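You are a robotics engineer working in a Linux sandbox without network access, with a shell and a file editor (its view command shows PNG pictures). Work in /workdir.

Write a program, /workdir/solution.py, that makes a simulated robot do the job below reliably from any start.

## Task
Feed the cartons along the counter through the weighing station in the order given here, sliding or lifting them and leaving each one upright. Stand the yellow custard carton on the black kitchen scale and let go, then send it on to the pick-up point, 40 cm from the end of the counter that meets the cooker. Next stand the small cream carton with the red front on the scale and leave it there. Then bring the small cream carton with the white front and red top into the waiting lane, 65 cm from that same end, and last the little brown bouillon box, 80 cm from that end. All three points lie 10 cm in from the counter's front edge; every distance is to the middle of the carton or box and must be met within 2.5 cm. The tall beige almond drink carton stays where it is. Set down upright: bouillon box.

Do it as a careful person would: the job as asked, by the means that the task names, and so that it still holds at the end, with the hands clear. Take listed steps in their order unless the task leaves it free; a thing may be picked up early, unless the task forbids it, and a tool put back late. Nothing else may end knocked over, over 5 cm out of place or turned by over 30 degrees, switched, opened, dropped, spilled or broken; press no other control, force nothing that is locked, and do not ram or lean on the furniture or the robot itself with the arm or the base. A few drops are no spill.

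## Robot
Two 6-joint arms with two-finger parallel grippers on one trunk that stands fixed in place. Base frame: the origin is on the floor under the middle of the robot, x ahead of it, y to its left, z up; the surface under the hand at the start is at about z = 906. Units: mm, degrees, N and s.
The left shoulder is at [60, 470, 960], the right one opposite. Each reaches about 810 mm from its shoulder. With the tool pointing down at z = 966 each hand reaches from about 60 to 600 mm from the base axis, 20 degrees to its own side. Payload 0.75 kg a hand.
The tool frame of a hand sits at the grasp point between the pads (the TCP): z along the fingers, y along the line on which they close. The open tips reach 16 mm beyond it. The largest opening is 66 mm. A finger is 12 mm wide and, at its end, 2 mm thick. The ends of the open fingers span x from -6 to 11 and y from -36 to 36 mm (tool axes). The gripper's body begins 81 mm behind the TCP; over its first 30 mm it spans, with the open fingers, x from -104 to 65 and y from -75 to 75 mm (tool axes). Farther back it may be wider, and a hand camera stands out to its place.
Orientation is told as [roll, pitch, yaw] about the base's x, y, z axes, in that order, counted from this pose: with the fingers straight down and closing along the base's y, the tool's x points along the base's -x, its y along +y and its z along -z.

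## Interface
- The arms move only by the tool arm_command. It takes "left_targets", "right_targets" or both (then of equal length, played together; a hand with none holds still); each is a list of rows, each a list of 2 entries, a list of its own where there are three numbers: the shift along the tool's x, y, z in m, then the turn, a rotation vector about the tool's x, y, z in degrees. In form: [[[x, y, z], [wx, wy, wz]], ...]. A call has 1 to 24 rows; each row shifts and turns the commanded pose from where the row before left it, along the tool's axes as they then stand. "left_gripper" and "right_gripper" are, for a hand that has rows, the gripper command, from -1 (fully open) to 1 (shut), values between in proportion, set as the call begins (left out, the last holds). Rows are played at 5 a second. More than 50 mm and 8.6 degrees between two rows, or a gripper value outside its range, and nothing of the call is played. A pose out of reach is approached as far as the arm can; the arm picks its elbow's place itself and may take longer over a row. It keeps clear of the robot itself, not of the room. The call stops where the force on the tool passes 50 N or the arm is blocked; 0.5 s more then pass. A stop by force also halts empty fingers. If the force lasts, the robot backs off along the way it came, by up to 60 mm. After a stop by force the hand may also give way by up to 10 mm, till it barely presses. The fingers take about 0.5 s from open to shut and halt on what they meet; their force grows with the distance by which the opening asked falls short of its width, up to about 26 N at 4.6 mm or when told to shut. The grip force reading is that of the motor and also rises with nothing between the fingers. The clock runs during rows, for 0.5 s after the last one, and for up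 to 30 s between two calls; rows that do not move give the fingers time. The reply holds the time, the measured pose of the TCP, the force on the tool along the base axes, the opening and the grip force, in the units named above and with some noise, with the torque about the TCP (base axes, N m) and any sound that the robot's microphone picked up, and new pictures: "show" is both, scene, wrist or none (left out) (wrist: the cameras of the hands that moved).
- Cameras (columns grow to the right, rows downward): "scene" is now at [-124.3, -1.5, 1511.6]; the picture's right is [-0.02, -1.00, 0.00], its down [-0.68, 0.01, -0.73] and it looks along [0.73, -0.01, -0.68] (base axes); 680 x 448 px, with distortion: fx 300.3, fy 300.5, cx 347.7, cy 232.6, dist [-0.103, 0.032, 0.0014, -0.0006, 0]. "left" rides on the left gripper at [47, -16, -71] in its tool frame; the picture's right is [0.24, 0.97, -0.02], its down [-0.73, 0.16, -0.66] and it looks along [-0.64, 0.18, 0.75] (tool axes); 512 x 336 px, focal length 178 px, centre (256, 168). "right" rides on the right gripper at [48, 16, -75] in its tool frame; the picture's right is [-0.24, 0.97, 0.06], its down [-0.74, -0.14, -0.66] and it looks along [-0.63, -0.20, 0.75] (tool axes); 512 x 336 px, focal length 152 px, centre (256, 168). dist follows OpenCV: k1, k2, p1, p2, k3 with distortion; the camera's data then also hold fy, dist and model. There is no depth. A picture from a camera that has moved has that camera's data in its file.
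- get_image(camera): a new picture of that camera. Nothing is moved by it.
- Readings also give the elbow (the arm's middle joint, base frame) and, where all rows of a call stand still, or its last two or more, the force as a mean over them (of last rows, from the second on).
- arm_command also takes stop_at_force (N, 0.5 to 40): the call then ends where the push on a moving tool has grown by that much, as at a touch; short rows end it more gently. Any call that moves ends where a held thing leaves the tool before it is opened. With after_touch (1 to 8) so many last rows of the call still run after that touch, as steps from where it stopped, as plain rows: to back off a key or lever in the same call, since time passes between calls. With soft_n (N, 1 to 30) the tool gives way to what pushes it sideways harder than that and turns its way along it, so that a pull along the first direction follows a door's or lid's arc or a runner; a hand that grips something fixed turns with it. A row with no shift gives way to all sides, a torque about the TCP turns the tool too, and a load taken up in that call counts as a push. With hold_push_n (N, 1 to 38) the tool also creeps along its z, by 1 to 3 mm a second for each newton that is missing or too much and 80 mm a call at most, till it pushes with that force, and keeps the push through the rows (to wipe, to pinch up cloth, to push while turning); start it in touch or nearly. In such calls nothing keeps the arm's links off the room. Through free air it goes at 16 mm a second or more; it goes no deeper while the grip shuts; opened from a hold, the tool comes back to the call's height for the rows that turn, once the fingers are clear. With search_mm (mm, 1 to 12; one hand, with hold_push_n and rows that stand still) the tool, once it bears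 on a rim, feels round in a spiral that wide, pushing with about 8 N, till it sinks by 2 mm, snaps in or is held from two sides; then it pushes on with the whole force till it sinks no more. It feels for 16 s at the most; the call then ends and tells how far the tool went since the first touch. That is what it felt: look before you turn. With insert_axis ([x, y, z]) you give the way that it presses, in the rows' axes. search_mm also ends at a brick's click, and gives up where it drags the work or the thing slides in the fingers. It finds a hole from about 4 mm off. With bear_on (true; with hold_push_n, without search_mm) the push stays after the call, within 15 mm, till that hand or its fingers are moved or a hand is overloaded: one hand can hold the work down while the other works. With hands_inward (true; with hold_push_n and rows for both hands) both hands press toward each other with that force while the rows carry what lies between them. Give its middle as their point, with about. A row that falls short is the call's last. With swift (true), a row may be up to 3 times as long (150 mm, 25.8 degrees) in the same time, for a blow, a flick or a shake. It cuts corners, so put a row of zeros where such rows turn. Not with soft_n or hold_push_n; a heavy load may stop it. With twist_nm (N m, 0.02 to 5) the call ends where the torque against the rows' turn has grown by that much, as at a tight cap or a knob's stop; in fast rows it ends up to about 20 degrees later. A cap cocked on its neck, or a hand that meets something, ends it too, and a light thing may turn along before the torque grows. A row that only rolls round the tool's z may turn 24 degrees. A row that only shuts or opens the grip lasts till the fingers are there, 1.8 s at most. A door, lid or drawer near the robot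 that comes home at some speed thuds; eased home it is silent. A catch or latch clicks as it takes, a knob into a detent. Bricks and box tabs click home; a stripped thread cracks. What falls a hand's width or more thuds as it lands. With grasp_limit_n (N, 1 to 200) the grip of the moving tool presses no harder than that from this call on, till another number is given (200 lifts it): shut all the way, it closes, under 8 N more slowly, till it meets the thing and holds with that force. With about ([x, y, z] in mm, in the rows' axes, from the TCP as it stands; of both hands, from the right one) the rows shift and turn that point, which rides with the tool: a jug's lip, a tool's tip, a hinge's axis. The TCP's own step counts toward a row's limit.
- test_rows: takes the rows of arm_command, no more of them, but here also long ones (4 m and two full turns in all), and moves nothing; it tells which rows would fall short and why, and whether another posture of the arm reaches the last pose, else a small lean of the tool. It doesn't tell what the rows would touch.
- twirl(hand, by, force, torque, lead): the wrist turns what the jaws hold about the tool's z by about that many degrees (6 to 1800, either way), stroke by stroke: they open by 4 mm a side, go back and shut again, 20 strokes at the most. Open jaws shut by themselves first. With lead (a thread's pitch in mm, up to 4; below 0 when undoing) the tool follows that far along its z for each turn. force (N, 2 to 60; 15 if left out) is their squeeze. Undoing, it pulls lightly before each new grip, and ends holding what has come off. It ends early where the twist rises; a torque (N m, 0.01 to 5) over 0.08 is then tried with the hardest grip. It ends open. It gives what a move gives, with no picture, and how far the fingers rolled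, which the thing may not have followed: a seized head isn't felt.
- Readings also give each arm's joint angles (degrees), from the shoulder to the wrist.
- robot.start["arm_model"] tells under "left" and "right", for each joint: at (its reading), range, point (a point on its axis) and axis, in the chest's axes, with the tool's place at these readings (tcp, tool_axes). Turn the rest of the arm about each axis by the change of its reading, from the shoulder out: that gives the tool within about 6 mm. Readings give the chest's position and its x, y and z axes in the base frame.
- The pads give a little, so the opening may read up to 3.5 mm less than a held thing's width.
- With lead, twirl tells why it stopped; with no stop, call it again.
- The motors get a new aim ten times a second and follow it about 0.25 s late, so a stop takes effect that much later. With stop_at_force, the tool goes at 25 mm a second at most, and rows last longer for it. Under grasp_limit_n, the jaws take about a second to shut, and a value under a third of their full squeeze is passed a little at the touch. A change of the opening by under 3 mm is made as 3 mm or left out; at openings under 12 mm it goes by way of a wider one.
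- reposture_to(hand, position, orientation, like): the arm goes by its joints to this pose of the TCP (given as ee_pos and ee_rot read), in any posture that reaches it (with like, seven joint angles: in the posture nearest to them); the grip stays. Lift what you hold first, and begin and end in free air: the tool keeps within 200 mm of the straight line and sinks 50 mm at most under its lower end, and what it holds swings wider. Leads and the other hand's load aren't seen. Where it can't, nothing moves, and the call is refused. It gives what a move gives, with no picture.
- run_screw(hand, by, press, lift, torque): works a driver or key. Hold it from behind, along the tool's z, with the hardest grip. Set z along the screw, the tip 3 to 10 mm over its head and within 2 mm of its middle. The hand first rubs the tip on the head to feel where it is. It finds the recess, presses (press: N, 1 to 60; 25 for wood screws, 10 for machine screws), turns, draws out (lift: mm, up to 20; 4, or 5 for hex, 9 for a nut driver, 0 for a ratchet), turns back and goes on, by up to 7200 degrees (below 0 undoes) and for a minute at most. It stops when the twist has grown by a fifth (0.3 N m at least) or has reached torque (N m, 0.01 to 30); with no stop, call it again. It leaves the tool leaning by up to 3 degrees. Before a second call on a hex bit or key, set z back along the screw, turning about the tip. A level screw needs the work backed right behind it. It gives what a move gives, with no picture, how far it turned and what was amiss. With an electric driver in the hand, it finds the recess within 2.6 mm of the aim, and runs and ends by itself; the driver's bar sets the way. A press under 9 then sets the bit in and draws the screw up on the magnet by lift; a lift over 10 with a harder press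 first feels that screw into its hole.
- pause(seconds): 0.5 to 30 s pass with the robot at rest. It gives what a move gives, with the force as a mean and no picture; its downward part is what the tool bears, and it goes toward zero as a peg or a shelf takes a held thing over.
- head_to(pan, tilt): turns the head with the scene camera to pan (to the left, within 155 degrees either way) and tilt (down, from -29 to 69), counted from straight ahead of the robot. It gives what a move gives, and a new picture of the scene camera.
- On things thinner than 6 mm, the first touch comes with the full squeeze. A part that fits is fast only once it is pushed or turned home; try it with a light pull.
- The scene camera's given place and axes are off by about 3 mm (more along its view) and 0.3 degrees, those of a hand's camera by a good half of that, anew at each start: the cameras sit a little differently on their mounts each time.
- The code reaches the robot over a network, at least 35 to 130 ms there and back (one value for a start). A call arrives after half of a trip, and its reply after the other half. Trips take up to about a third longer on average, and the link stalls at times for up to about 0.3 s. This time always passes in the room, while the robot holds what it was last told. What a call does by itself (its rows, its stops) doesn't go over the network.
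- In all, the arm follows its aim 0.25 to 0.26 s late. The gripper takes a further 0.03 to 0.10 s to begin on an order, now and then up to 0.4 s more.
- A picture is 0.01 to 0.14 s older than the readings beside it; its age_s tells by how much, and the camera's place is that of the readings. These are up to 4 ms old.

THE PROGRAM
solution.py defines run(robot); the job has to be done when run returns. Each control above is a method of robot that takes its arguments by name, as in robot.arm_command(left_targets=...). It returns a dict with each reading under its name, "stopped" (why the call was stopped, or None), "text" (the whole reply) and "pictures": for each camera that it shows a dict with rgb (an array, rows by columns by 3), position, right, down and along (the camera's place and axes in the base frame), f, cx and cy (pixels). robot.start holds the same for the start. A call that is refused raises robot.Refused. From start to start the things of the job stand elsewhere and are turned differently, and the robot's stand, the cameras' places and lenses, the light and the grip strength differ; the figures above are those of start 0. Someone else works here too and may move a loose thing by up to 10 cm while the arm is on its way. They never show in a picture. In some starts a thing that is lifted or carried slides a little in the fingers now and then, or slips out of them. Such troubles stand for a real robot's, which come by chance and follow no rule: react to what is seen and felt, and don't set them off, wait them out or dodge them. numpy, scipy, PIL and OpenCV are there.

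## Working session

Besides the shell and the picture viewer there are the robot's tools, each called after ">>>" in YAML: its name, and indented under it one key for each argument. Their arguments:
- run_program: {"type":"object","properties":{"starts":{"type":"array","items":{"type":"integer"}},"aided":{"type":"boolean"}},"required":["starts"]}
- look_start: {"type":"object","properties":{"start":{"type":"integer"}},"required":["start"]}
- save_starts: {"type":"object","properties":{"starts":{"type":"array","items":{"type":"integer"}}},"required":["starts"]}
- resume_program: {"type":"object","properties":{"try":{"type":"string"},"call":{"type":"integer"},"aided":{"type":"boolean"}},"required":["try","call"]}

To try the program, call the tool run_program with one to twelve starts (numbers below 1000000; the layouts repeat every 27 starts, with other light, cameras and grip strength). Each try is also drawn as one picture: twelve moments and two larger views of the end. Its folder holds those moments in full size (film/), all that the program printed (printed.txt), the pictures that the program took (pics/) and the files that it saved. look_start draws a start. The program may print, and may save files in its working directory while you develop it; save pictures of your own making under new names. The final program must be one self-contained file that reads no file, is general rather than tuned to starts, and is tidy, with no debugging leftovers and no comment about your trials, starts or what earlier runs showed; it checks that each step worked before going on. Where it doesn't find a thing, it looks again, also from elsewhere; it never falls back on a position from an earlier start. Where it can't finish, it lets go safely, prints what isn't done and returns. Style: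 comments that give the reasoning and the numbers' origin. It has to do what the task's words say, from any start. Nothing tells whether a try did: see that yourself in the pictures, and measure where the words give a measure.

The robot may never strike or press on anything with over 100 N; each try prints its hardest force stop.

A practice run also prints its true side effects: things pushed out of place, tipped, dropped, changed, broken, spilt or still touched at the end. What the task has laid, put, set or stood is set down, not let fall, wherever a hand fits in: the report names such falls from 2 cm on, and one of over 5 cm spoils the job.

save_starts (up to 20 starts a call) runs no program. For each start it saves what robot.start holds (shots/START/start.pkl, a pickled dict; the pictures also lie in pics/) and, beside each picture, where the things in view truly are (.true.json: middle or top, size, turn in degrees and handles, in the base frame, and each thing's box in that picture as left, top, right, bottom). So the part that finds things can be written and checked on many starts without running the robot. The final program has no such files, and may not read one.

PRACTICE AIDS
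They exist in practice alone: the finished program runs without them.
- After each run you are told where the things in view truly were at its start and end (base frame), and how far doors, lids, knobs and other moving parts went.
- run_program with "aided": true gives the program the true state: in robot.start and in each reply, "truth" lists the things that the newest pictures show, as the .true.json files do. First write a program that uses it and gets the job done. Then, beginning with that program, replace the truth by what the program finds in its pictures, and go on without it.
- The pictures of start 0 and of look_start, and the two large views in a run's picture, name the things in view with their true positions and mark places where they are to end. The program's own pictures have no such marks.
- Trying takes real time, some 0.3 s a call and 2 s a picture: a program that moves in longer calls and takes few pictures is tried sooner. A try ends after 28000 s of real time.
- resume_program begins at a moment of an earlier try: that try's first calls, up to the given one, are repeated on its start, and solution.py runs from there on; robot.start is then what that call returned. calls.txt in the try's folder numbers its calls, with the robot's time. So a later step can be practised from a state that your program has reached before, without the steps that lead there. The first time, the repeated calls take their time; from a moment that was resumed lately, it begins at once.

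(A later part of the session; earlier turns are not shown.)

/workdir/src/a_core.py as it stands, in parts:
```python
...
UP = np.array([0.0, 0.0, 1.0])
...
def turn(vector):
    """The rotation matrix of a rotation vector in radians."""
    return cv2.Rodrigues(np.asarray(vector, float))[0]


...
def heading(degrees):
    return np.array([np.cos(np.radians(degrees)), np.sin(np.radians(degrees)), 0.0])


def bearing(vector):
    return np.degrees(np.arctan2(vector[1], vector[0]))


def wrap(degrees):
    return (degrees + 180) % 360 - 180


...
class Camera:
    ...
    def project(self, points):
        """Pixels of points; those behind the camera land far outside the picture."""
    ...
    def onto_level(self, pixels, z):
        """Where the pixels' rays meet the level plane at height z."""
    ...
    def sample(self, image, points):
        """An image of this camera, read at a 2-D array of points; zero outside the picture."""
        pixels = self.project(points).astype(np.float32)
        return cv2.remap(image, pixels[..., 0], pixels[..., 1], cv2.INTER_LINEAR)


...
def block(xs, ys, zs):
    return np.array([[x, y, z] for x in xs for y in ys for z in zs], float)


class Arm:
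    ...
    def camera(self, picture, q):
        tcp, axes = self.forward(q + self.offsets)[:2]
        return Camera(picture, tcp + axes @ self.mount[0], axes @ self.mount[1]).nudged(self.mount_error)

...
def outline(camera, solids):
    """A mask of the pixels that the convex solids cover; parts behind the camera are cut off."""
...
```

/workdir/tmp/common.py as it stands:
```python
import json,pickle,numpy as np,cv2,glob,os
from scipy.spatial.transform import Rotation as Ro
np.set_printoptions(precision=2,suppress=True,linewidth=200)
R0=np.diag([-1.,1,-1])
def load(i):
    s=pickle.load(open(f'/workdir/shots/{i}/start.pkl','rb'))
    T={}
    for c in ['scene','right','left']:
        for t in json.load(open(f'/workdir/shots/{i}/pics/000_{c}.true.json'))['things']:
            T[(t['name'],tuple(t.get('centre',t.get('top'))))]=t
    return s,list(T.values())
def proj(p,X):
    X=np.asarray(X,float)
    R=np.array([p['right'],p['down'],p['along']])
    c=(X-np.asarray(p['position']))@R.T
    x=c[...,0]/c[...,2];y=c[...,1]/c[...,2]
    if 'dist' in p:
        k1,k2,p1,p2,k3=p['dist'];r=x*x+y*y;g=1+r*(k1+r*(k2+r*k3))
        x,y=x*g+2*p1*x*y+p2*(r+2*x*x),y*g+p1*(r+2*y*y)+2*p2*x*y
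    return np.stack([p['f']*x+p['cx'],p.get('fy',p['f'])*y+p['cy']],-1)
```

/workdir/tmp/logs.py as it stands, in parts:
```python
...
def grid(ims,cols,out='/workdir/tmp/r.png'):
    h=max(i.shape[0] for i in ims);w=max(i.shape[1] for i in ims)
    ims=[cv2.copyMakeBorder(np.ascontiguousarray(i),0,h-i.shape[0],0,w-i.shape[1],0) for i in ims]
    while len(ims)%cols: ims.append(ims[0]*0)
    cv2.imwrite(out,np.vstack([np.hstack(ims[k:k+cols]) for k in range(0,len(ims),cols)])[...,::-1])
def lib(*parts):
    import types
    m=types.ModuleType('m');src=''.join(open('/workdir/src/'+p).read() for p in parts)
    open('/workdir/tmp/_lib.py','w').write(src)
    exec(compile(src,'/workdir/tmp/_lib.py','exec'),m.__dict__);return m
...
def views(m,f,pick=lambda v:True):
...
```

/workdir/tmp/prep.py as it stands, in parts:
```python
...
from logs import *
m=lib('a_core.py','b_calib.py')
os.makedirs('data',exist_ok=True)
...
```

View /workdir/tmp/r.png

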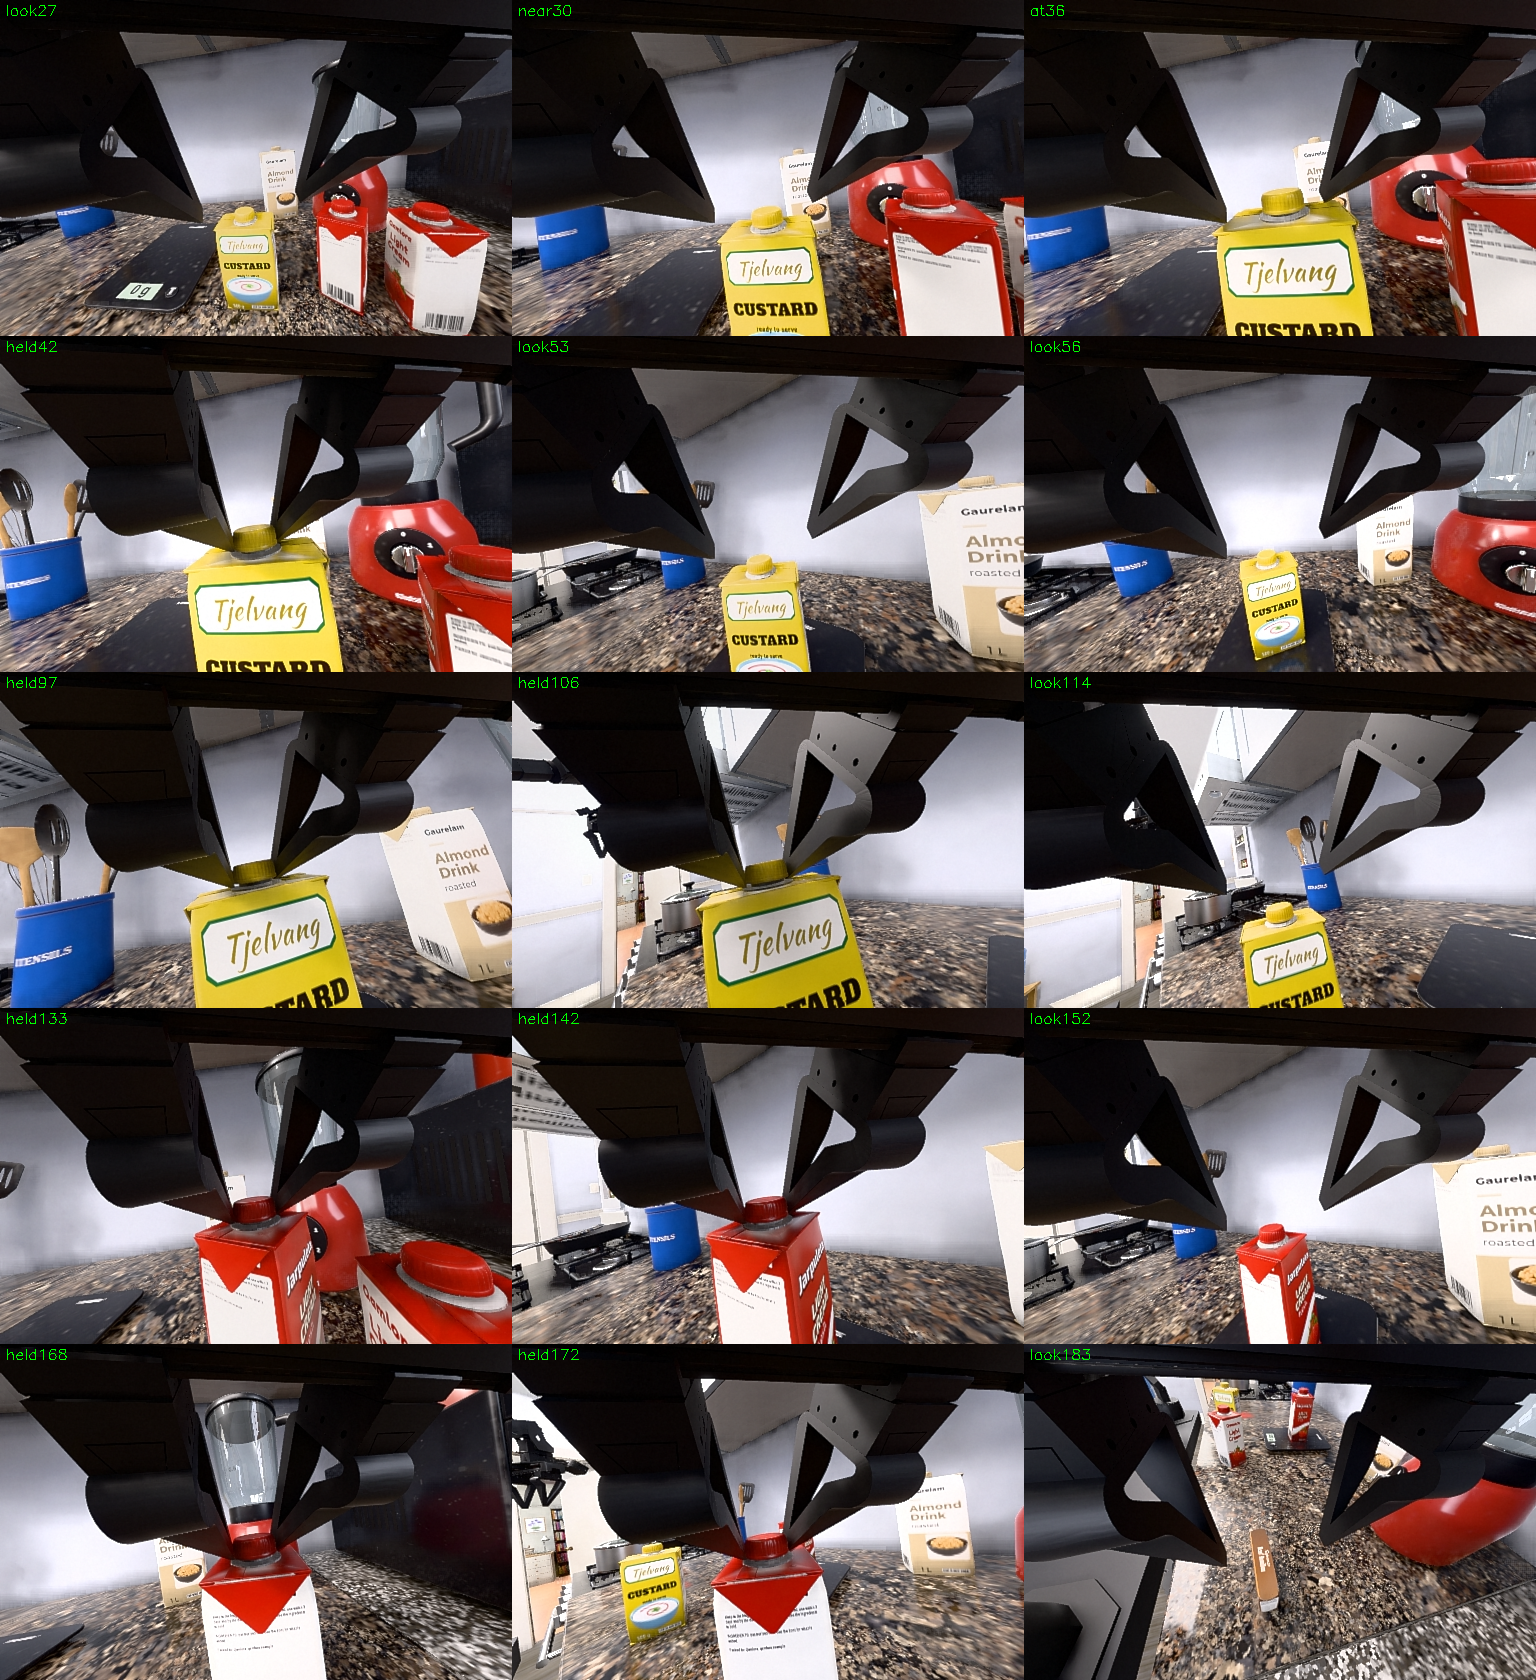

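View /workdir/tmp/faces.png

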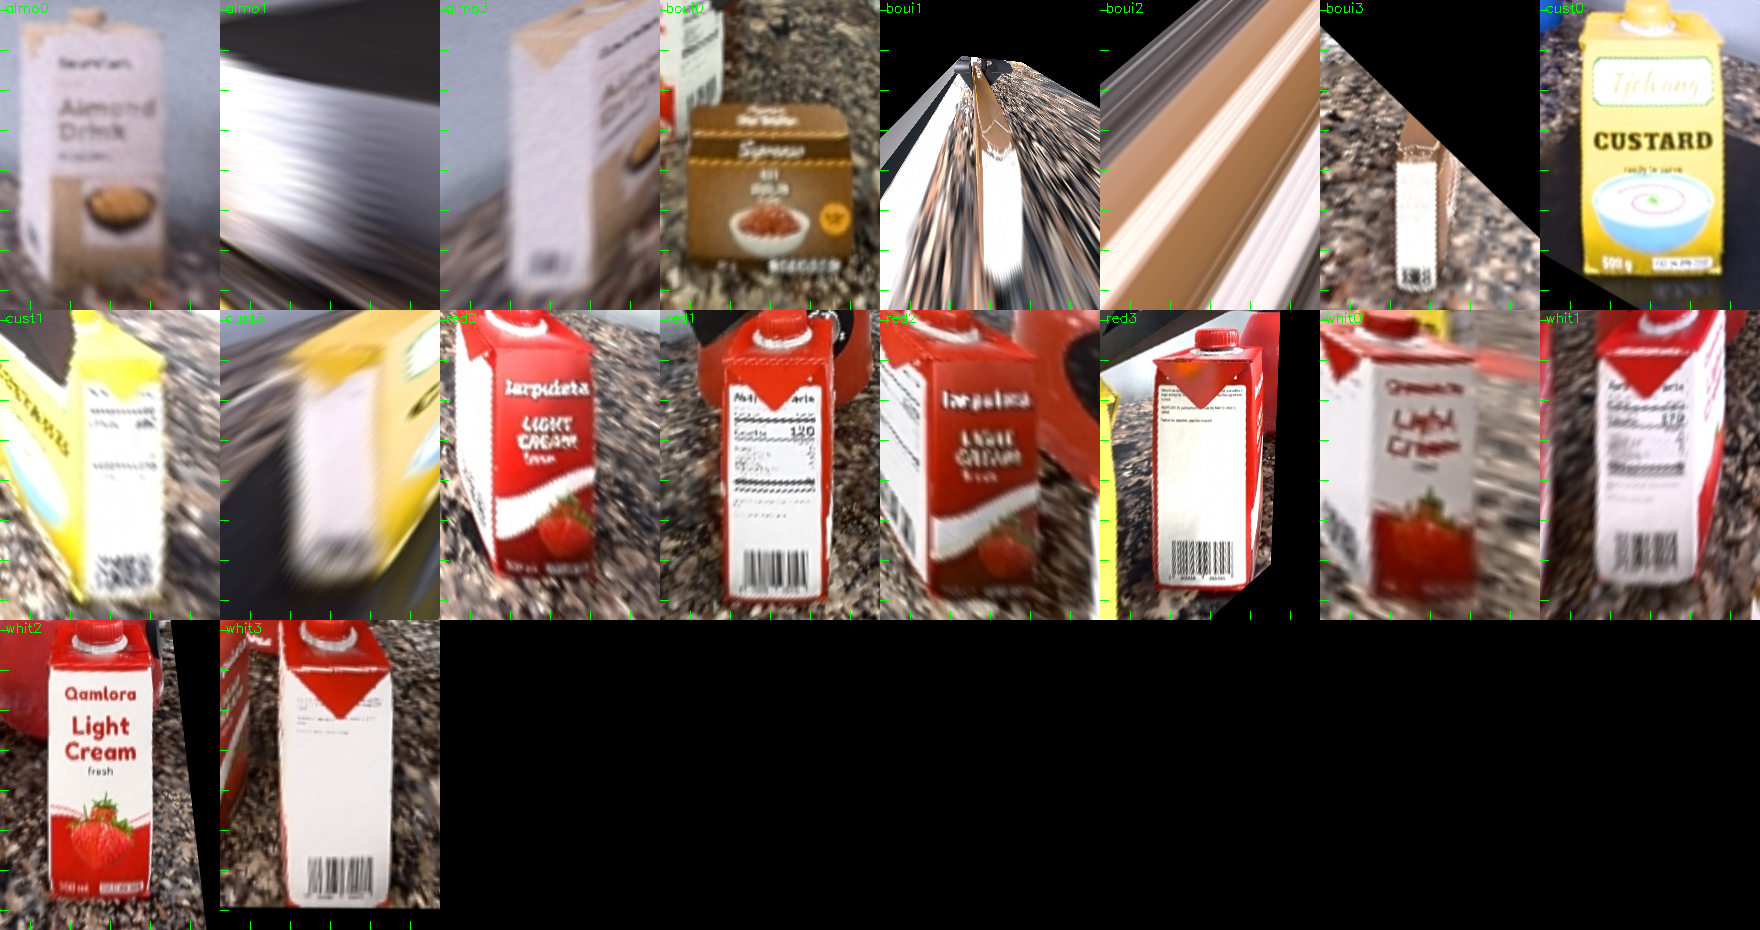

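```bash
cd /workdir && python3 - <<'E'
import sys;sys.path.insert(0,'tmp')
from common import *
import collections
S=collections.defaultdict(collections.Counter)
for i in list(range(30))+[54,1000,1001]:
    s,T=load(i)
    for t in T:
        if t['name'] in('custard carton','light cream carton','bouillon box','kitchen scale pan','almond drink carton','lid','counter worktop','kitchen scale'): S[t['name']][tuple(t['size'])]+=1
for k in S: print(k,dict(S[k]))
def H(d): return np.array([np.cos(np.radians(d)),np.sin(np.radians(d)),0])
for i in range(27):
    s,T=load(i);g=lambda n:[t for t in T if t['name']==n]
    if not g('counter worktop'): print(i,'no worktop');continue
    w=g('counter worktop')[0];o=np.array(w['top'])-543*H(w['yaw'])-308*H(w['yaw']+90)
    uv=lambda p:np.array([(np.array(p)-o)@H(w['yaw']),(np.array(p)-o)@H(w['yaw']+90)]).round().astype(int)
    R=np.array([60,-470,960.]);L=np.array([60,470,960.]);d=lambda p,q:int(np.hypot(*(np.array(p)-q)[:2]))
    pan=g('kitchen scale pan');c=g('custard carton')
    print(i,'yaw',w['yaw'],'R',uv(R),'L',uv(L),'cam',uv(s['pictures']['scene']['position']),'pan',pan and (uv(pan[0]['top']),d(pan[0]['top'],R),d(pan[0]['top'],L)),'cust',c and (uv(c[0]['centre']),d(c[0]['centre'],R)),'G400',d(o+400*H(w['yaw'])+100*H(w['yaw']+90),R),d(o+400*H(w['yaw'])+100*H(w['yaw']+90),L),'G800',d(o+800*H(w['yaw'])+100*H(w['yaw']+90),R),'bou',[d(t['centre'],R) for t in g('bouillon box')],'blend',[uv(t['centre']) for t in g('blender lid')],'alm',[uv(t['centre']) for t in g('almond drink carton')])
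E
```

```text
custard carton {(75.0, 47.0, 133.0): 33}
kitchen scale pan {(146.0, 140.0): 33}
counter worktop {(1072.0, 596.0): 31}
light cream carton {(57.0, 57.0, 133.0): 66}
bouillon box {(88.0, 24.0, 72.0): 33}
lid {(27.0, 27.0, 11.0): 92}
kitchen scale {(170.0, 220.0, 18.0): 8}
0 yaw -90.0 R [1003 -205] L [  63 -205] cam [ 534 -389] pan (array([543, 333]), 707, 721) cust (array([713, 236]), 527) G400 675 454 G800 366 bou [337] blend [array([946, 437])] alm []
1 yaw -91.0 R [ 910 -190] L [ -30 -206] cam [ 451 -386] pan (array([473, 366]), 706, 761) cust (array([647, 277]), 535) G400 586 527 G800 309 bou [302] blend [array([940, 373])] alm []
2 yaw -84.0 R [ 936 -308] L [   1 -210] cam [ 451 -445] pan (array([457, 378]), 837, 744) cust (array([624, 343]), 721) G400 673 505 G800 430 bou [490] blend [] alm []
3 yaw -84.0 R [ 630 -313] L [-305 -215] cam [ 153 -445] pan (array([519, 334]), 656, 989) cust (array([691, 262]), 579) G400 472 772 G800 447 bou [517] blend [] alm []
4 yaw -84.0 R [ 982 -269] L [  47 -171] cam [ 490 -405] pan (array([470, 300]), 765, 632) cust (array([647, 223]), 595) G400 689 444 G800 411 bou [301] blend [array([845, 397])] alm []
5 yaw -89.0 R [ 947 -238] L [   7 -222] cam [ 476 -412] pan (array([551, 334]), 695, 778) cust (array([702, 257]), 552) G400 642 508 G800 368 bou [322] blend [] alm []
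6 yaw -95.0 R [ 935 -165] L [  -2 -247] cam [ 498 -384] pan (array([483, 341]), 678, 761) cust (array([672, 243]), 484) G400 596 530 G800 296 bou [265] blend [array([972, 378])] alm []
7 yaw -94.0 R [ 693 -186] L [-245 -251] cam [ 270 -410] pan (array([482, 322]), 549, 925) cust (array([675, 265]), 451) G400 409 734 G800 305 bou [368] blend [] alm []
8 no worktop
9 yaw -94.0 R [ 859 -189] L [ -78 -255] cam [ 417 -412] pan (array([554, 328]), 600, 859) cust (array([742, 259]), 463) G400 542 595 G800 295 bou [296] blend [] alm []
10 yaw -85.0 R [ 933 -295] L [  -4 -213] cam [ 450 -441] pan (array([549, 323]), 727, 769) cust (array([706, 261]), 600) G400 663 510 G800 417 bou [383] blend [] alm []
11 yaw -89.0 R [ 914 -217] L [ -26 -200] cam [ 451 -398] pan (array([452, 276]), 674, 674) cust (array([645, 236]), 526) G400 603 521 G800 336 bou [268] blend [array([875, 371])] alm []
12 yaw -91.0 R [ 987 -160] L [  47 -177] cam [ 523 -351] pan (array([539, 318]), 655, 697) cust (array([703, 234]), 485) G400 642 448 G800 320 bou [206] blend [] alm []
13 no worktop
14 yaw -129.0 R [ 725 -195] L [  -5 -787] cam [ 512 -613] pan (array([396, 321]), 611, 1178) cust (array([603, 290]), 500) G400 439 975 G800 304 bou [355] blend [array([796, 442])] alm []
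15 yaw -90.0 R [ 930 -231] L [ -10 -231] cam [ 469 -415] pan (array([463, 294]), 702, 706) cust (array([633, 226]), 545) G400 624 526 G800 355 bou [316] blend [array([864, 336])] alm []
16 yaw -92.0 R [ 982 -168] L [  42 -201] cam [ 527 -378] pan (array([474, 293]), 685, 655) cust (array([624, 246]), 546) G400 640 467 G800 323 bou [251] blend [array([870, 360])] alm []
17 yaw -87.0 R [ 937 -280] L [  -2 -231] cam [ 469 -447] pan (array([423, 319]), 789, 695) cust (array([621, 242]), 610) G400 657 520 G800 404 bou [374] blend [] alm []
18 yaw -94.0 R [ 959 -165] L [  21 -231] cam [ 515 -380] pan (array([408, 316]), 731, 669) cust (array([596, 238]), 542) G400 618 502 G800 309 bou [273] blend [array([866, 361])] alm []
19 yaw -97.0 R [ 715 -204] L [-218 -318] cam [ 294 -452] pan (array([495, 331]), 578, 964) cust (array([692, 257]), 461) G400 437 746 G800 315 bou [423] blend [] alm []
20 yaw -83.0 R [ 932 -311] L [  -1 -197] cam [ 447 -434] pan (array([542, 315]), 738, 745) cust (array([693, 241]), 601) G400 672 498 G800 431 bou [379] blend [] alm []
21 yaw -88.0 R [ 709 -228] L [-230 -195] cam [ 257 -409] pan (array([460, 283]), 568, 839) cust (array([621, 196]), 433) G400 450 695 G800 340 bou [325] blend [] alm []
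22 yaw -84.0 R [ 800 -341] L [-135 -243] cam [ 315 -477] pan (array([519, 334]), 731, 871) cust (array([683, 251]), 603) G400 595 635 G800 441 bou [492] blend [] alm []
23 yaw -90.0 R [ 967 -191] L [  27 -191] cam [ 506 -386] pan (array([517, 325]), 684, 711) cust (array([699, 266]), 529) G400 637 473 G800 335 bou [325] blend [] alm []
24 yaw -83.0 R [ 830 -325] L [-103 -210] cam [ 344 -453] pan (array([544, 314]), 699, 832) cust (array([688, 235]), 577) G400 604 590 G800 425 bou [443] blend [] alm []
25 yaw -96.0 R [ 752 -191] L [-183 -289] cam [ 326 -427] pan (array([494, 332]), 583, 918) cust (array([668, 210]), 409) G400 456 700 G800 294 bou [302] blend [] alm []
26 yaw -87.0 R [ 758 -266] L [-180 -217] cam [ 281 -419] pan (array([458, 396]), 726, 885) cust (array([604, 345]), 630) G400 512 661 G800 368 bou [461] blend [] alm []
```

```bash
cd /workdir && cat > tmp/wb.py <<'E'
import sys;sys.path.insert(0,'tmp')
from logs import *
m=lib('a_core.py')
for f in sorted(glob.glob('data/*.pkl')):
    D=pickle.load(open(f,'rb'));w=[t for v in D['views'] for t in v['truth'] if t['name']=='counter worktop']
    if not w: continue
    w=w[0];ex,ey=m.heading(w['yaw']),m.heading(w['yaw']+90);o=np.array(w['top'])-543*ex-308*ey
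    u,v_=np.mgrid[20:1050:6,20:580:6];P=o+u[...,None]*ex+v_[...,None]*ey
    out={'scene':[],'right':[]}
    for c,mask,v in views(m,f,lambda v:v['cam']!='left'):
        ok=c.sample((1-mask).astype(np.float32),P)>.99
        if ok.sum()<300: continue
        s=c.sample(c.picture['rgb'],P)[ok];out[v['cam']].append(np.median(s,0))
    for k,x in out.items():
        x=np.array(x);print(f[5:],k,len(x),'mean',x.mean(0),'lum',np.percentile(x[:,1],[0,25,50,75,100]),'r/g',(100*np.percentile(x[:,0]/x[:,1],[0,50,100])).round(),'b/g',(100*np.percentile(x[:,2]/x[:,1],[0,50,100])).round())
E
python3 tmp/wb.py
```

```text
008_start12.pkl scene 3 mean [116.3  96.7  93. ] lum [96. 96. 96. 97. 98.] r/g [120. 120. 121.] b/g [96. 96. 97.]
008_start12.pkl right 6 mean [112.2  98.5  88.2] lum [ 94.   94.8  97.   99.2 109. ] r/g [105. 110. 130.] b/g [87. 88. 99.]
008_start2.pkl scene 3 mean [149. 128. 101.] lum [125.  126.5 128.  129.5 131. ] r/g [115. 116. 118.] b/g [77. 80. 80.]
008_start2.pkl right 6 mean [137.  119.  100.2] lum [100.  119.5 122.5 124.  126. ] r/g [108. 115. 126.] b/g [81. 83. 93.]
009_start0.pkl scene 4 mean [104.2  89.8  75. ] lum [87.  89.2 90.5 91.  91. ] r/g [115. 115. 118.] b/g [83. 84. 84.]
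009_start0.pkl right 43 mean [139.5 112.5 102.7] lum [ 78.  102.5 114.5 119.5 159. ] r/g [108. 121. 177.] b/g [ 78.  92. 114.]
009_start1.pkl scene 4 mean [111.5  98.2  94.2] lum [96.  98.2 99.  99.  99. ] r/g [112. 114. 115.] b/g [96. 96. 96.]
009_start1.pkl right 43 mean [164.5 137.1 131.9] lum [ 90.  118.  136.  149.  218.5] r/g [ 97. 121. 169.] b/g [ 70.  98. 116.]
009_start5.pkl scene 4 mean [120.2 109.   93.6] lum [107.  107.8 109.  110.2 111. ] r/g [109. 110. 111.] b/g [85. 86. 87.]
009_start5.pkl right 44 mean [142.3 117.7 101.3] lum [ 73. 101. 117. 136. 158.] r/g [106. 116. 197.] b/g [ 54.  90. 114.]
009_start6.pkl scene 4 mean [79.8 61.2 52.5] lum [59.  60.5 61.  61.8 64. ] r/g [128. 130. 134.] b/g [85. 86. 86.]
009_start6.pkl right 55 mean [130.1 107.6 115.4] lum [ 79.  96. 104. 116. 203.] r/g [103. 118. 164.] b/g [ 79. 108. 119.]
```

```bash
cd /workdir && cat > tmp/col.py <<'E'
import sys;sys.path.insert(0,'tmp')
from logs import *
import collections
m=lib('a_core.py')
def frame(D,f):
    w=[t for v in D['views'] for t in v['truth'] if t['name']=='counter worktop']
    if w: w=w[0]
    else: return None
    ex,ey=m.heading(w['yaw']),m.heading(w['yaw']+90);return np.array(w['top'])-543*ex-308*ey,ex,ey
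def solid(o): return np.array(o['centre'])+m.block(*[(-s/2,s/2) for s in o['size']])@m.turn(m.UP*np.radians(o['yaw'])).T
for f in sorted(glob.glob('data/*.pkl')):
    D=pickle.load(open(f,'rb'));F=frame(D,f)
    if F is None: continue
    o,ex,ey=F
    u,v_=np.mgrid[320:600:3,10:170:3];P=o+u[...,None]*ex+v_[...,None]*ey
    S=collections.defaultdict(list)
    for c,mask,v in views(m,f,lambda v:v['cam']!='left'):
        rgb=c.picture['rgb'];T=[t for t in v['truth'] if ('carton' in t['name'] or 'bou' in t['name']) and 'size' in t]
        def take(name,P,me=None):
            oth=[solid(t) for t in T if t is not me and (me is None or np.linalg.norm(t['centre']-c.position)<np.linalg.norm(me['centre']-c.position))]
            ok=c.sample((1-(mask|m.outline(c,oth))).astype(np.float32),P)>.99
            if ok.mean()>.4: S[v['cam'],name].append(np.median(c.sample(rgb,P)[ok],0))
        take('granite',P)
        for t in v['truth']:
            if t['name']=='kitchen scale pan' and v['k']<30:
                a,b=np.mgrid[-50:50:3,-40:40:3];take('pan',np.array(t['top'])+a[...,None]*ex+b[...,None]*ey)
        for t in T:
            C=np.array(t['centre']);C[2]=t['foot_top_z'][0];X,Y=m.heading(t['yaw']),m.heading(t['yaw']+90);d=c.position-C
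            def face(name,n,e,dd,hw,z0,z1):
                n=n*np.sign(n@d)
                if n@(d-n*dd)/np.linalg.norm(d)<.35: return
                a,b=np.mgrid[-hw:hw:1,z0:z1:1];take(name,C+n*dd+a[...,None]*e+b[...,None]*m.UP,t)
            if 'light' in t['name']:
                face('white',X,Y,26,14,35,60);face('red',Y,X,26,14,5,22)
                a,b=np.mgrid[-20:20:1,17:22:1];take('redtop',C+a[...,None]*X+b[...,None]*Y+121*m.UP,t)
            if 'cust' in t['name']: face('yellow',Y,X,23,25,83,89)
            if 'bou' in t['name']:
                face('brown',Y,X,12,35,40,66);a,b=np.mgrid[25:38:1,-7:7:1];take('browntop',C+a[...,None]*X+b[...,None]*Y+72*m.UP,t)
    print(f[5:])
    for cam in('scene','right'):
        g=np.median(S[cam,'granite'],0)
        for k in('granite','white','red','redtop','yellow','brown','browntop','pan'):
            x=np.array(S[cam,k])
            if len(x): x=x[np.argsort(x.sum(1))];print('  ',cam,k,len(x),*[x[int(q*(len(x)-1))].astype(int) for q in ((0,.5,1) if cam=='right' else (.5,))],end=';')
        print()
E
python3 tmp/col.py
```

```text
008_start12.pkl
   scene granite 3 [123 108 100];   scene white 6 [242 236 243];   scene red 3 [164  36  23];   scene redtop 6 [192  37  27];   scene yellow 3 [218 200 122];   scene brown 3 [124  88  49];   scene browntop 3 [167 129  91];   scene pan 3 [40 39 48];
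   right granite 4 [112 106  96] [123 116 104] [136 130 117];   right white 4 [191 197 193] [203 209 204] [218 227 223];   right red 1 [155  37  29] [155  37  29] [155  37  29];   right redtop 3 [158  20  17] [167  24  24] [175  25  26];   right yellow 1 [200 195 101] [200 195 101] [200 195 101];   right browntop 1 [158 128  91] [158 128  91] [158 128  91];   right pan 3 [28 30 36] [29 31 37] [32 33 39];
008_start2.pkl
   scene granite 3 [155 139 109];   scene white 3 [255 254 240];   scene red 4 [154  69  45];   scene redtop 5 [249  90  60];   scene yellow 3 [254 249 140];   scene brown 2 [193 145  81];   scene browntop 2 [215 163 101];   scene pan 2 [66 69 66];
   right granite 4 [112 102  84] [138 126 106] [146 134 113];   right white 2 [212 218 206] [212 218 206] [254 254 243];   right red 6 [102  36  24] [101  46  35] [166  62  44];   right redtop 6 [150  37  22] [175  46  29] [176  95  79];   right yellow 5 [230 214 101] [238 221 113] [252 237 126];   right brown 2 [141 102  55] [141 102  55] [167 125  75];   right browntop 2 [157 116  69] [157 116  69] [182 136  84];   right pan 4 [54 57 60] [57 60 63] [71 77 79];
009_start0.pkl
   scene granite 4 [105  95  78];   scene white 8 [221 229 207];   scene red 1 [159  43  26];   scene redtop 8 [177  30  17];   scene yellow 4 [208 198 100];   scene brown 4 [125  87  49];   scene browntop 4 [150 108  66];   scene pan 3 [37 38 41];
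   right granite 4 [130 112 100] [141 124 113] [151 134 125];   right white 17 [224 220 224] [241 236 240] [255 254 252];   right red 10 [72  5  1] [78 19  9] [100  31  17];   right redtop 31 [93 23 11] [183  35  14] [240 158 157];   right yellow 25 [183 159   9] [235 208  52] [234 216 145];   right browntop 9 [122  78  34] [173 118  72] [188 132  91];   right pan 5 [42 40 47] [49 49 57] [53 53 61];
009_start1.pkl
   scene granite 4 [118 111 106];   scene white 4 [217 226 224];   scene red 7 [184  28  15];   scene redtop 8 [221  53  50];   scene yellow 4 [221 209 117];   scene brown 4 [138 104  70];   scene browntop 4 [162 128  93];   scene pan 3 [46 53 62];
   right granite 5 [166 150 141] [207 192 184] [213 196 189];   right white 8 [250 246 243] [254 255 255] [255 255 255];   right red 13 [122  10   8] [187  30  13] [246 116 110];   right redtop 32 [129  20  19] [252  60  50] [253 230 230];   right yellow 27 [255 248  92] [255 254 139] [255 255 194];   right browntop 7 [146 104  67] [206 156 120] [235 177 136];   right pan 4 [66 70 78] [66 70 79] [74 78 87];
009_start5.pkl
   scene granite 4 [129 123 104];   scene white 4 [232 245 227];   scene red 4 [188  33   8];   scene redtop 7 [197  60  43];   scene yellow 4 [226 236 159];   scene brown 4 [141 105  62];   scene browntop 4 [174 139  96];   scene pan 3 [49 53 56];
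   right granite 2 [137 125 117] [137 125 117] [147 135 125];   right white 12 [216 215 213] [239 238 240] [251 250 252];   right red 6 [71 21  3] [90 16  3] [194  46  14];   right redtop 26 [97 24 13] [186  52  30] [219 154 150];   right yellow 20 [217 197  67] [236 241 214] [249 248 247];   right browntop 5 [105  76  48] [173 139 113] [190 150 117];   right pan 5 [46 46 51] [47 49 56] [53 55 61];
009_start6.pkl
   scene granite 4 [88 71 61];   scene white 8 [226 218 220];   scene redtop 8 [177  11  16];   scene yellow 3 [224 191  70];   scene brown 4 [141  97  54];   scene browntop 4 [137  90  43];   scene pan 3 [21 20 26];
   right granite 8 [112  98  94] [133 116 116] [160 143 144];   right white 20 [225 210 217] [251 250 255] [255 255 255];   right red 12 [77  9 15] [109  14  15] [243  64  73];   right redtop 37 [149  17  18] [224  44  52] [253 112 133];   right yellow 29 [241 223 147] [255 237 173] [255 255 190];   right browntop 7 [150 110  73] [193 145 109] [210 159 121];   right pan 4 [38 38 50] [39 40 52] [59 59 73];
```

```bash
cd /workdir && cat > src/c_see.py <<'E'


# ---------------------------------------------------------------- what the things look like

OWN, WHITE = (1, 0), (0, 1)   # a colour is told as its shares of the thing's own colour and of white


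def panel(half, low, high):
    return [(-half, low), (half, low), (half, high), (-half, high)]


class Kind:
    """A box with its print. Faces are lists of (colour, polygon), in mm across and up; opposite faces are alike."""

    def __init__(self, name, hue, size, front, side, top, capped=False, period=180):
        self.name, self.hue, self.capped, self.period = name, hue, capped, period
        self.half = np.array(size[:2]) / 2
        self.height = CAP_TOP if capped else size[2]
        self.corners = block((-self.half[0], self.half[0]), (-self.half[1], self.half[1]), (0, self.height))
        patches = [(UP, colour, [(a, b, size[2]) for a, b in polygon]) for colour, polygon in top]
        if capped:
            for colour, radius, low, high in (((0, 0.6), 16.5, size[2], CAP_FOOT), (OWN, 13.5, CAP_FOOT, CAP_TOP)):
                ring = [radius * heading(angle) for angle in range(0, 360, 30)]
                patches += [(a + b, colour, [a + low * UP, b + low * UP, b + high * UP, a + high * UP])
                            for a, b in zip(ring, ring[1:] + ring[:1])]
                patches.append((UP, colour, [point + high * UP for point in ring]))
        for k, face in enumerate((side, front, side, front)):
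            normal, across = heading(90 * k), heading(90 * k + 90)
            patches += [(normal, colour, [self.half[k % 2] * normal + a * across + b * UP for a, b in polygon])
                        for colour, polygon in face]
        self.points = np.vstack([polygon for _, _, polygon in patches])
        self.normals = np.array([normal for normal, _, _ in patches])
        self.ends = np.cumsum([0] + [len(polygon) for _, _, polygon in patches])
        self.planes = (self.normals * self.points[self.ends[:-1]]).sum(1)
        self.colours = [(255.0 * own, 255.0 * white, 255.0) for _, (own, white), _ in patches]

    def solid(self, place):
        """A place is [x, y, z of the foot, yaw]."""
        return place[:3] + self.corners @ turn(UP * np.radians(place[3])).T

    def paint(self, place, camera, corner, zoom, shape):
        """The thing as the camera would see it in a window: own colour, white and cover, from 0 to 1."""
        axes = turn(UP * np.radians(place[3]))
        pixels = ((camera.project(place[:3] + self.points @ axes.T) - corner) * zoom * 16).round().astype(np.int32)
        canvas = np.zeros((shape[1], shape[0], 3), np.uint8)
        for k in np.flatnonzero(self.normals @ ((camera.position - place[:3]) @ axes) > self.planes):
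            cv2.fillPoly(canvas, [pixels[self.ends[k]:self.ends[k + 1]]], self.colours[k], cv2.LINE_AA, 4)
        return canvas.astype(np.float32) / 255


CAP_FOOT, CAP_TOP = 125.5, 136.5
EAR = (OWN, [(-26, 121), (26, 121), (26, 117), (0, 96), (-26, 117)])
BARCODE = ((0, 0.4), panel(16, 7, 26))
CUSTARD = Kind("custard carton", "yellow", (70, 46, 121),
               [(OWN, panel(35, 0, 121)), ((0, 0.9), panel(29, 93, 115)), ((0.5, 0), panel(29, 70, 80)),
                ((0, 0.7), [(-14, 19), (14, 19), (28, 34), (28, 50), (14, 57), (-14, 57), (-28, 50), (-28, 34)])],
               [(WHITE, panel(23, 0, 121)), (OWN, [(-23, 121), (23, 121), (23, 117), (0, 98), (-23, 117)]), BARCODE],
               [(OWN, panel(35, -23, 23))], capped=True)
RED_CREAM = Kind("red-fronted cream carton", "red", (52, 52, 121),
                 [(OWN, panel(26, 0, 121)), ((0.7, 0.2), panel(17, 64, 106)),
                  (WHITE, [(-26, 29), (-5, 35), (26, 60), (26, 66), (5, 57), (-26, 51)])],
                 [(OWN, panel(26, 0, 121)), (WHITE, panel(23, 3, 108)), EAR, BARCODE],
                 [(OWN, panel(26, -26, 26))], capped=True)
WHITE_CREAM = Kind("white-fronted cream carton", "red", (52, 52, 121),
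                   [(OWN, panel(26, 0, 121)), (WHITE, panel(26, 40, 117)), ((0.25, 0.65), panel(17, 68, 108))],
                   [(WHITE, panel(26, 0, 121)), EAR, BARCODE],
                   [(OWN, panel(26, -26, 26))], capped=True)
BOUILLON = Kind("bouillon box", "brown", (86, 22, 72),
                [(OWN, panel(43, 0, 72)), ((0.2, 0.3), panel(18, 8, 34)), ((0.6, 0.1), panel(16, 40, 68))],
                [(OWN, panel(11, 0, 72)), (WHITE, panel(10, 2, 64))],
                [(OWN, panel(43, -11, 11)), ((0.4, 0.3), panel(15, -7, 7))])
SCALE = Kind("scale", "black", (170, 220, 18), [(OWN, panel(85, 0, 18))], [(OWN, panel(110, 0, 18))],
             [(OWN, panel(85, -110, 110)), ((0, 0.7), panel(30, -100, -70))], period=360)
ALMOND = Kind("almond drink carton", "brown", (86, 60, 195),
              [(WHITE, panel(43, 0, 195)), ((0.3, 0.3), panel(43, 0, 80))], [(WHITE, panel(30, 0, 195))],
              [((0.3, 0.5), panel(43, -30, 30))])


def ramp(values, low, high):
    return np.clip((values - low) / (high - low), 0, 1)


class Look:
    """A picture as shares of plain colours. The granite's mean colour in that camera sets the white balance."""

    def __init__(self, camera, hidden, granite):
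        self.camera, self.hidden = camera, hidden
        rgb = camera.picture["rgb"].astype(np.float32)
        grey = granite.mean()
        r, g, b = cv2.split(rgb * np.float32(grey / granite))
        red, yellow = (r - np.maximum(g, b)) / (r + 20), (np.minimum(r, g) - b) / (g + 20)
        self.shares = {
            "red": ramp(red, 0.12, 0.5) * ramp((g - b) / (r + 20), 0.3, 0.15),
            "yellow": ramp(yellow, 0.05, 0.3) * ramp(red, 0.2, 0.1) * ramp(g, 0.6 * grey, grey),
            "brown": ramp(yellow, 0.05, 0.2) * ramp(red, 0.03, 0.12) * ramp(red, 0.5, 0.35),
            "black": ramp(cv2.dilate(cv2.GaussianBlur(rgb.max(2), (0, 0), 0.7), np.ones((3, 3))), grey, 0.6 * grey),
            "white": ramp(rgb.min(2), grey + 15, min(grey + 100, 245))}


class Window:
    """The part of a look round a thing, at a fixed number of mm a pixel, for comparing it with paintings."""

    def __init__(self, look, kind, place, others, pixels, margin):
        self.camera, self.kind = look.camera, kind
        distance = np.linalg.norm(place[:3] + kind.height / 2 * UP - self.camera.position)
        self.grain = max(kind.height, 2 * kind.half.max()) / pixels
        self.zoom = distance / self.camera.focal[0] / self.grain
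        self.blur = pixels / 12
        spots = self.camera.project(kind.solid(place))
        self.corner = np.maximum(spots.min(0) - margin / self.zoom, 0)
        far = np.minimum(spots.max(0) + margin / self.zoom, np.array(self.camera.size) - 1)
        self.shape = tuple(((far - self.corner) * self.zoom).astype(int))
        self.usable = min(self.shape) > margin + 4 and spots.min() > -5000
        if self.usable:
            nearer = [solid for solid in others if np.linalg.norm(solid.mean(0) - self.camera.position) < distance]
            self.clear = self.cut(1 - (look.hidden | outline(self.camera, nearer)).astype(np.float32))[..., None]
            self.seen = self.cut(np.dstack([look.shares[kind.hue], look.shares["white"]])) * self.clear

    def cut(self, image):
        if self.zoom < 0.8:
            image = cv2.GaussianBlur(image, (0, 0), 0.4 / self.zoom)
        matrix = np.c_[np.eye(2), -self.corner] * self.zoom
        return cv2.warpAffine(image.astype(np.float32), matrix, self.shape, flags=cv2.INTER_LINEAR)

    def paint(self, place):
        return self.kind.paint(place, self.camera, self.corner, self.zoom, self.shape)

    def contrast(self, painting):
        """A painting less its blurred self: it weighs borders between colours, not what lies behind the thing."""
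        side = 2 * int(1.5 * self.blur) + 1
        return painting - cv2.blur(painting, (side, side))

    def compare(self, place):
        """How much of the painting's contrast the picture has, and how much there is."""
        painting = self.paint(place)[..., :2] * self.clear
        contrast = self.contrast(painting).ravel()
        return np.array([contrast @ self.seen.ravel(), contrast @ painting.ravel()])


def candidates(look, kind, seeds, spacing, count):
    """Rough places of a thing: its painting at each seed, in each yaw, is slid over the picture nearby."""
    found = []
    for seed in seeds:
        pixels = 36
        reach = int(0.7 * spacing * pixels / max(kind.height, 2 * kind.half.max()))
        window = Window(look, kind, np.r_[seed, 45], [], pixels, 7 + reach)
        if not window.usable or window.seen[..., 0].max() < 0.5:
            continue
        seen = cv2.copyMakeBorder(window.seen, *[reach] * 4, cv2.BORDER_CONSTANT)
        middle = seed + kind.height / 2 * UP
        for yaw in np.arange(0, kind.period, 20):
            painting = window.paint(np.r_[seed, yaw])[..., :2]
            contrast = window.contrast(painting)
            fits = cv2.matchTemplate(seen, contrast, cv2.TM_CCORR) / np.sqrt((contrast * painting).sum() + 1)
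            _, best, _, spot = cv2.minMaxLoc(fits)
            shifted = look.camera.project(middle) + (np.array(spot) - reach) / window.zoom
            there = look.camera.onto_level(shifted, middle[2])
            if np.linalg.norm(there - middle) < 1.5 * spacing:
                found.append((best, np.r_[there[:2], seed[2], yaw]))
    places = []
    for _, place in sorted(found, key=lambda entry: -entry[0]):
        if all(np.linalg.norm((place - other)[:2]) > 25 or abs(wrap(2 * (place - other)[3])) > 70 for other in places):
            places.append(place)
    return places[:count]


def refine(looks, kind, place, others=(), rough=True, free_height=False):
    """The place that fits all looks best, the strength of that fit, and the share of contrast that was found."""
    for pixels, steps in ([(50, (8, 4))] if rough else []) + [(100, (2, 1, 0.5))]:
        windows = [Window(look, kind, place, others, pixels, 0.22 * pixels) for look in looks]
        windows = [window for window in windows if window.usable]

        def strength(trial):
            found, wanted = sum((window.compare(trial) for window in windows), np.zeros(2))
            return found / np.sqrt(wanted + 1), found / (wanted + 1)

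        # Steps go along and across the line of sight, where the fit changes slowest and fastest.
        sight = place[:3] - looks[0].camera.position
        moves = [np.r_[heading(bearing(sight)), 0], np.r_[heading(bearing(sight) + 90), 0],
                 np.r_[0, 0, 0, 55 / kind.half.max()]]
        if free_height:
            moves += [np.r_[UP, 0], np.r_[(sight + 0.8 * kind.height * UP) / np.linalg.norm(sight), 0]]
        best = strength(place)
        for step in steps:
            for _ in range(4):
                before = best
                for move in moves:
                    for sign in (1, -1):
                        trial = strength(place + sign * step * move)
                        if trial > best:
                            best, place = trial, place + sign * step * move
                            break
                if best == before:
                    break
    return place, *best
E
cat > tmp/ev.py <<'E'
import sys,time;sys.path.insert(0,'/workdir/tmp')
from logs import *
m=lib('a_core.py','b_calib.py','c_see.py')
def frame(D):
    w=[t for v in D['views'] for t in v['truth'] if t['name']=='counter worktop']
    if w: w=w[0];ex,ey=m.heading(w['yaw']),m.heading(w['yaw']+90);return np.array(w['top'])-543*ex-308*ey,w['yaw']
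    return None
def granite(c,mask,level,near):
    a,b=np.mgrid[-250:250:5,-250:250:5];P=np.stack([near[0]+a,near[1]+b,0*a+level],-1)
    ok=c.sample((1-mask).astype(np.float32),P)>.99
    return c.sample(c.picture['rgb'],P)[ok]
def run_views(f):
    """yields look, v, {kind: true place}"""
    D=pickle.load(open(f,'rb'));V=list(views(m,f,lambda v:v['k']>0));G={}
    T0=[v for c,mask,v in V if v['tag']=='clean'][0]['truth'];cu=[t for t in T0 if t['name']=='custard carton'][0]
    near=np.array(cu['centre'])+150*m.heading(cu['yaw']+180)
    for cam in('scene','right','left'):
        s=[granite(c,mask,D['level'],near) for c,mask,v in V if v['cam']==cam and v['tag'] in('clean','survey')]
        if s: G[cam]=np.median(np.vstack(s),0)
    cr=sorted([t for t in T0 if t['name']=='light cream carton'],key=lambda t:(np.array(t['centre'])-cu['centre'])@m.heading(cu['yaw']))
    last={m.RED_CREAM:cr[0],m.WHITE_CREAM:cr[1]}
    for c,mask,v in V:
        if v['cam'] not in G: continue
        P={}
        cs=[t for t in v['truth'] if t['name']=='light cream carton']
        if len(cs)==2:
            d=lambda a,b:min(30,np.linalg.norm(np.array(a['centre'])-b['centre']))
            if d(cs[0],last[m.RED_CREAM])+d(cs[1],last[m.WHITE_CREAM])>d(cs[1],last[m.RED_CREAM])+d(cs[0],last[m.WHITE_CREAM]): cs=cs[::-1]
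            last={m.RED_CREAM:cs[0],m.WHITE_CREAM:cs[1]};TT=dict(last)
        elif len(cs)==1:
            k=min(last,key=lambda k:np.linalg.norm(np.array(last[k]['centre'])-cs[0]['centre']));last[k]=cs[0];TT={k:cs[0]}
        else: TT={}
        for t in v['truth']:
            k={'custard carton':m.CUSTARD,'bouillon box':m.BOUILLON,'almond drink carton':m.ALMOND}.get(t['name'])
            if k: TT[k]=t
            if t['name']=='kitchen scale pan': P[m.SCALE]=np.r_[np.array(t['top'])-18*m.heading(t['yaw']+90)-17.7*m.UP,t['yaw']]
        for k,t in TT.items():
            if t['tilt']<4: P[k]=np.r_[t['centre'][:2],t['foot_top_z'][0]+.5,t['yaw']]
        yield m.Look(c,mask,G[v['cam']]),v,P
def show(look,k,place,others=[]):
    w=m.Window(look,k,place,others,100,22)
    if not w.usable: return None
    rgb=w.cut(look.camera.picture['rgb'].astype(np.float32)).clip(0,255).astype(np.uint8);p=w.paint(place)
    col=lambda s:(255*np.dstack([np.maximum(s[...,0],s[...,1]),s[...,1],s[...,1]]).clip(0,1)).astype(np.uint8)
    e=cv2.Canny((p*255).astype(np.uint8),100,200)>0;s=col(w.seen);s[e]=(s[e]*.5+[0,127,0]).astype(np.uint8)
    im=np.hstack([rgb,s]);f=min(200/im.shape[0],380/im.shape[1]);return cv2.resize(im,None,fx=f,fy=f)
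E
cat > tmp/ev1.py <<'E'
from ev import *
ims=[]
for f in sorted(glob.glob('data/*.pkl'))[:6]:
    for look,v,P in run_views(f):
        if v['tag']=='clean':
            for k in (m.CUSTARD,m.RED_CREAM,m.WHITE_CREAM,m.BOUILLON,m.SCALE):
                ims.append(show(look,k,P[k]) if k in P else np.zeros((5,5,3),np.uint8))
            break
grid(ims,5)
E
python3 tmp/ev1.py
```

```text
(no output)
```

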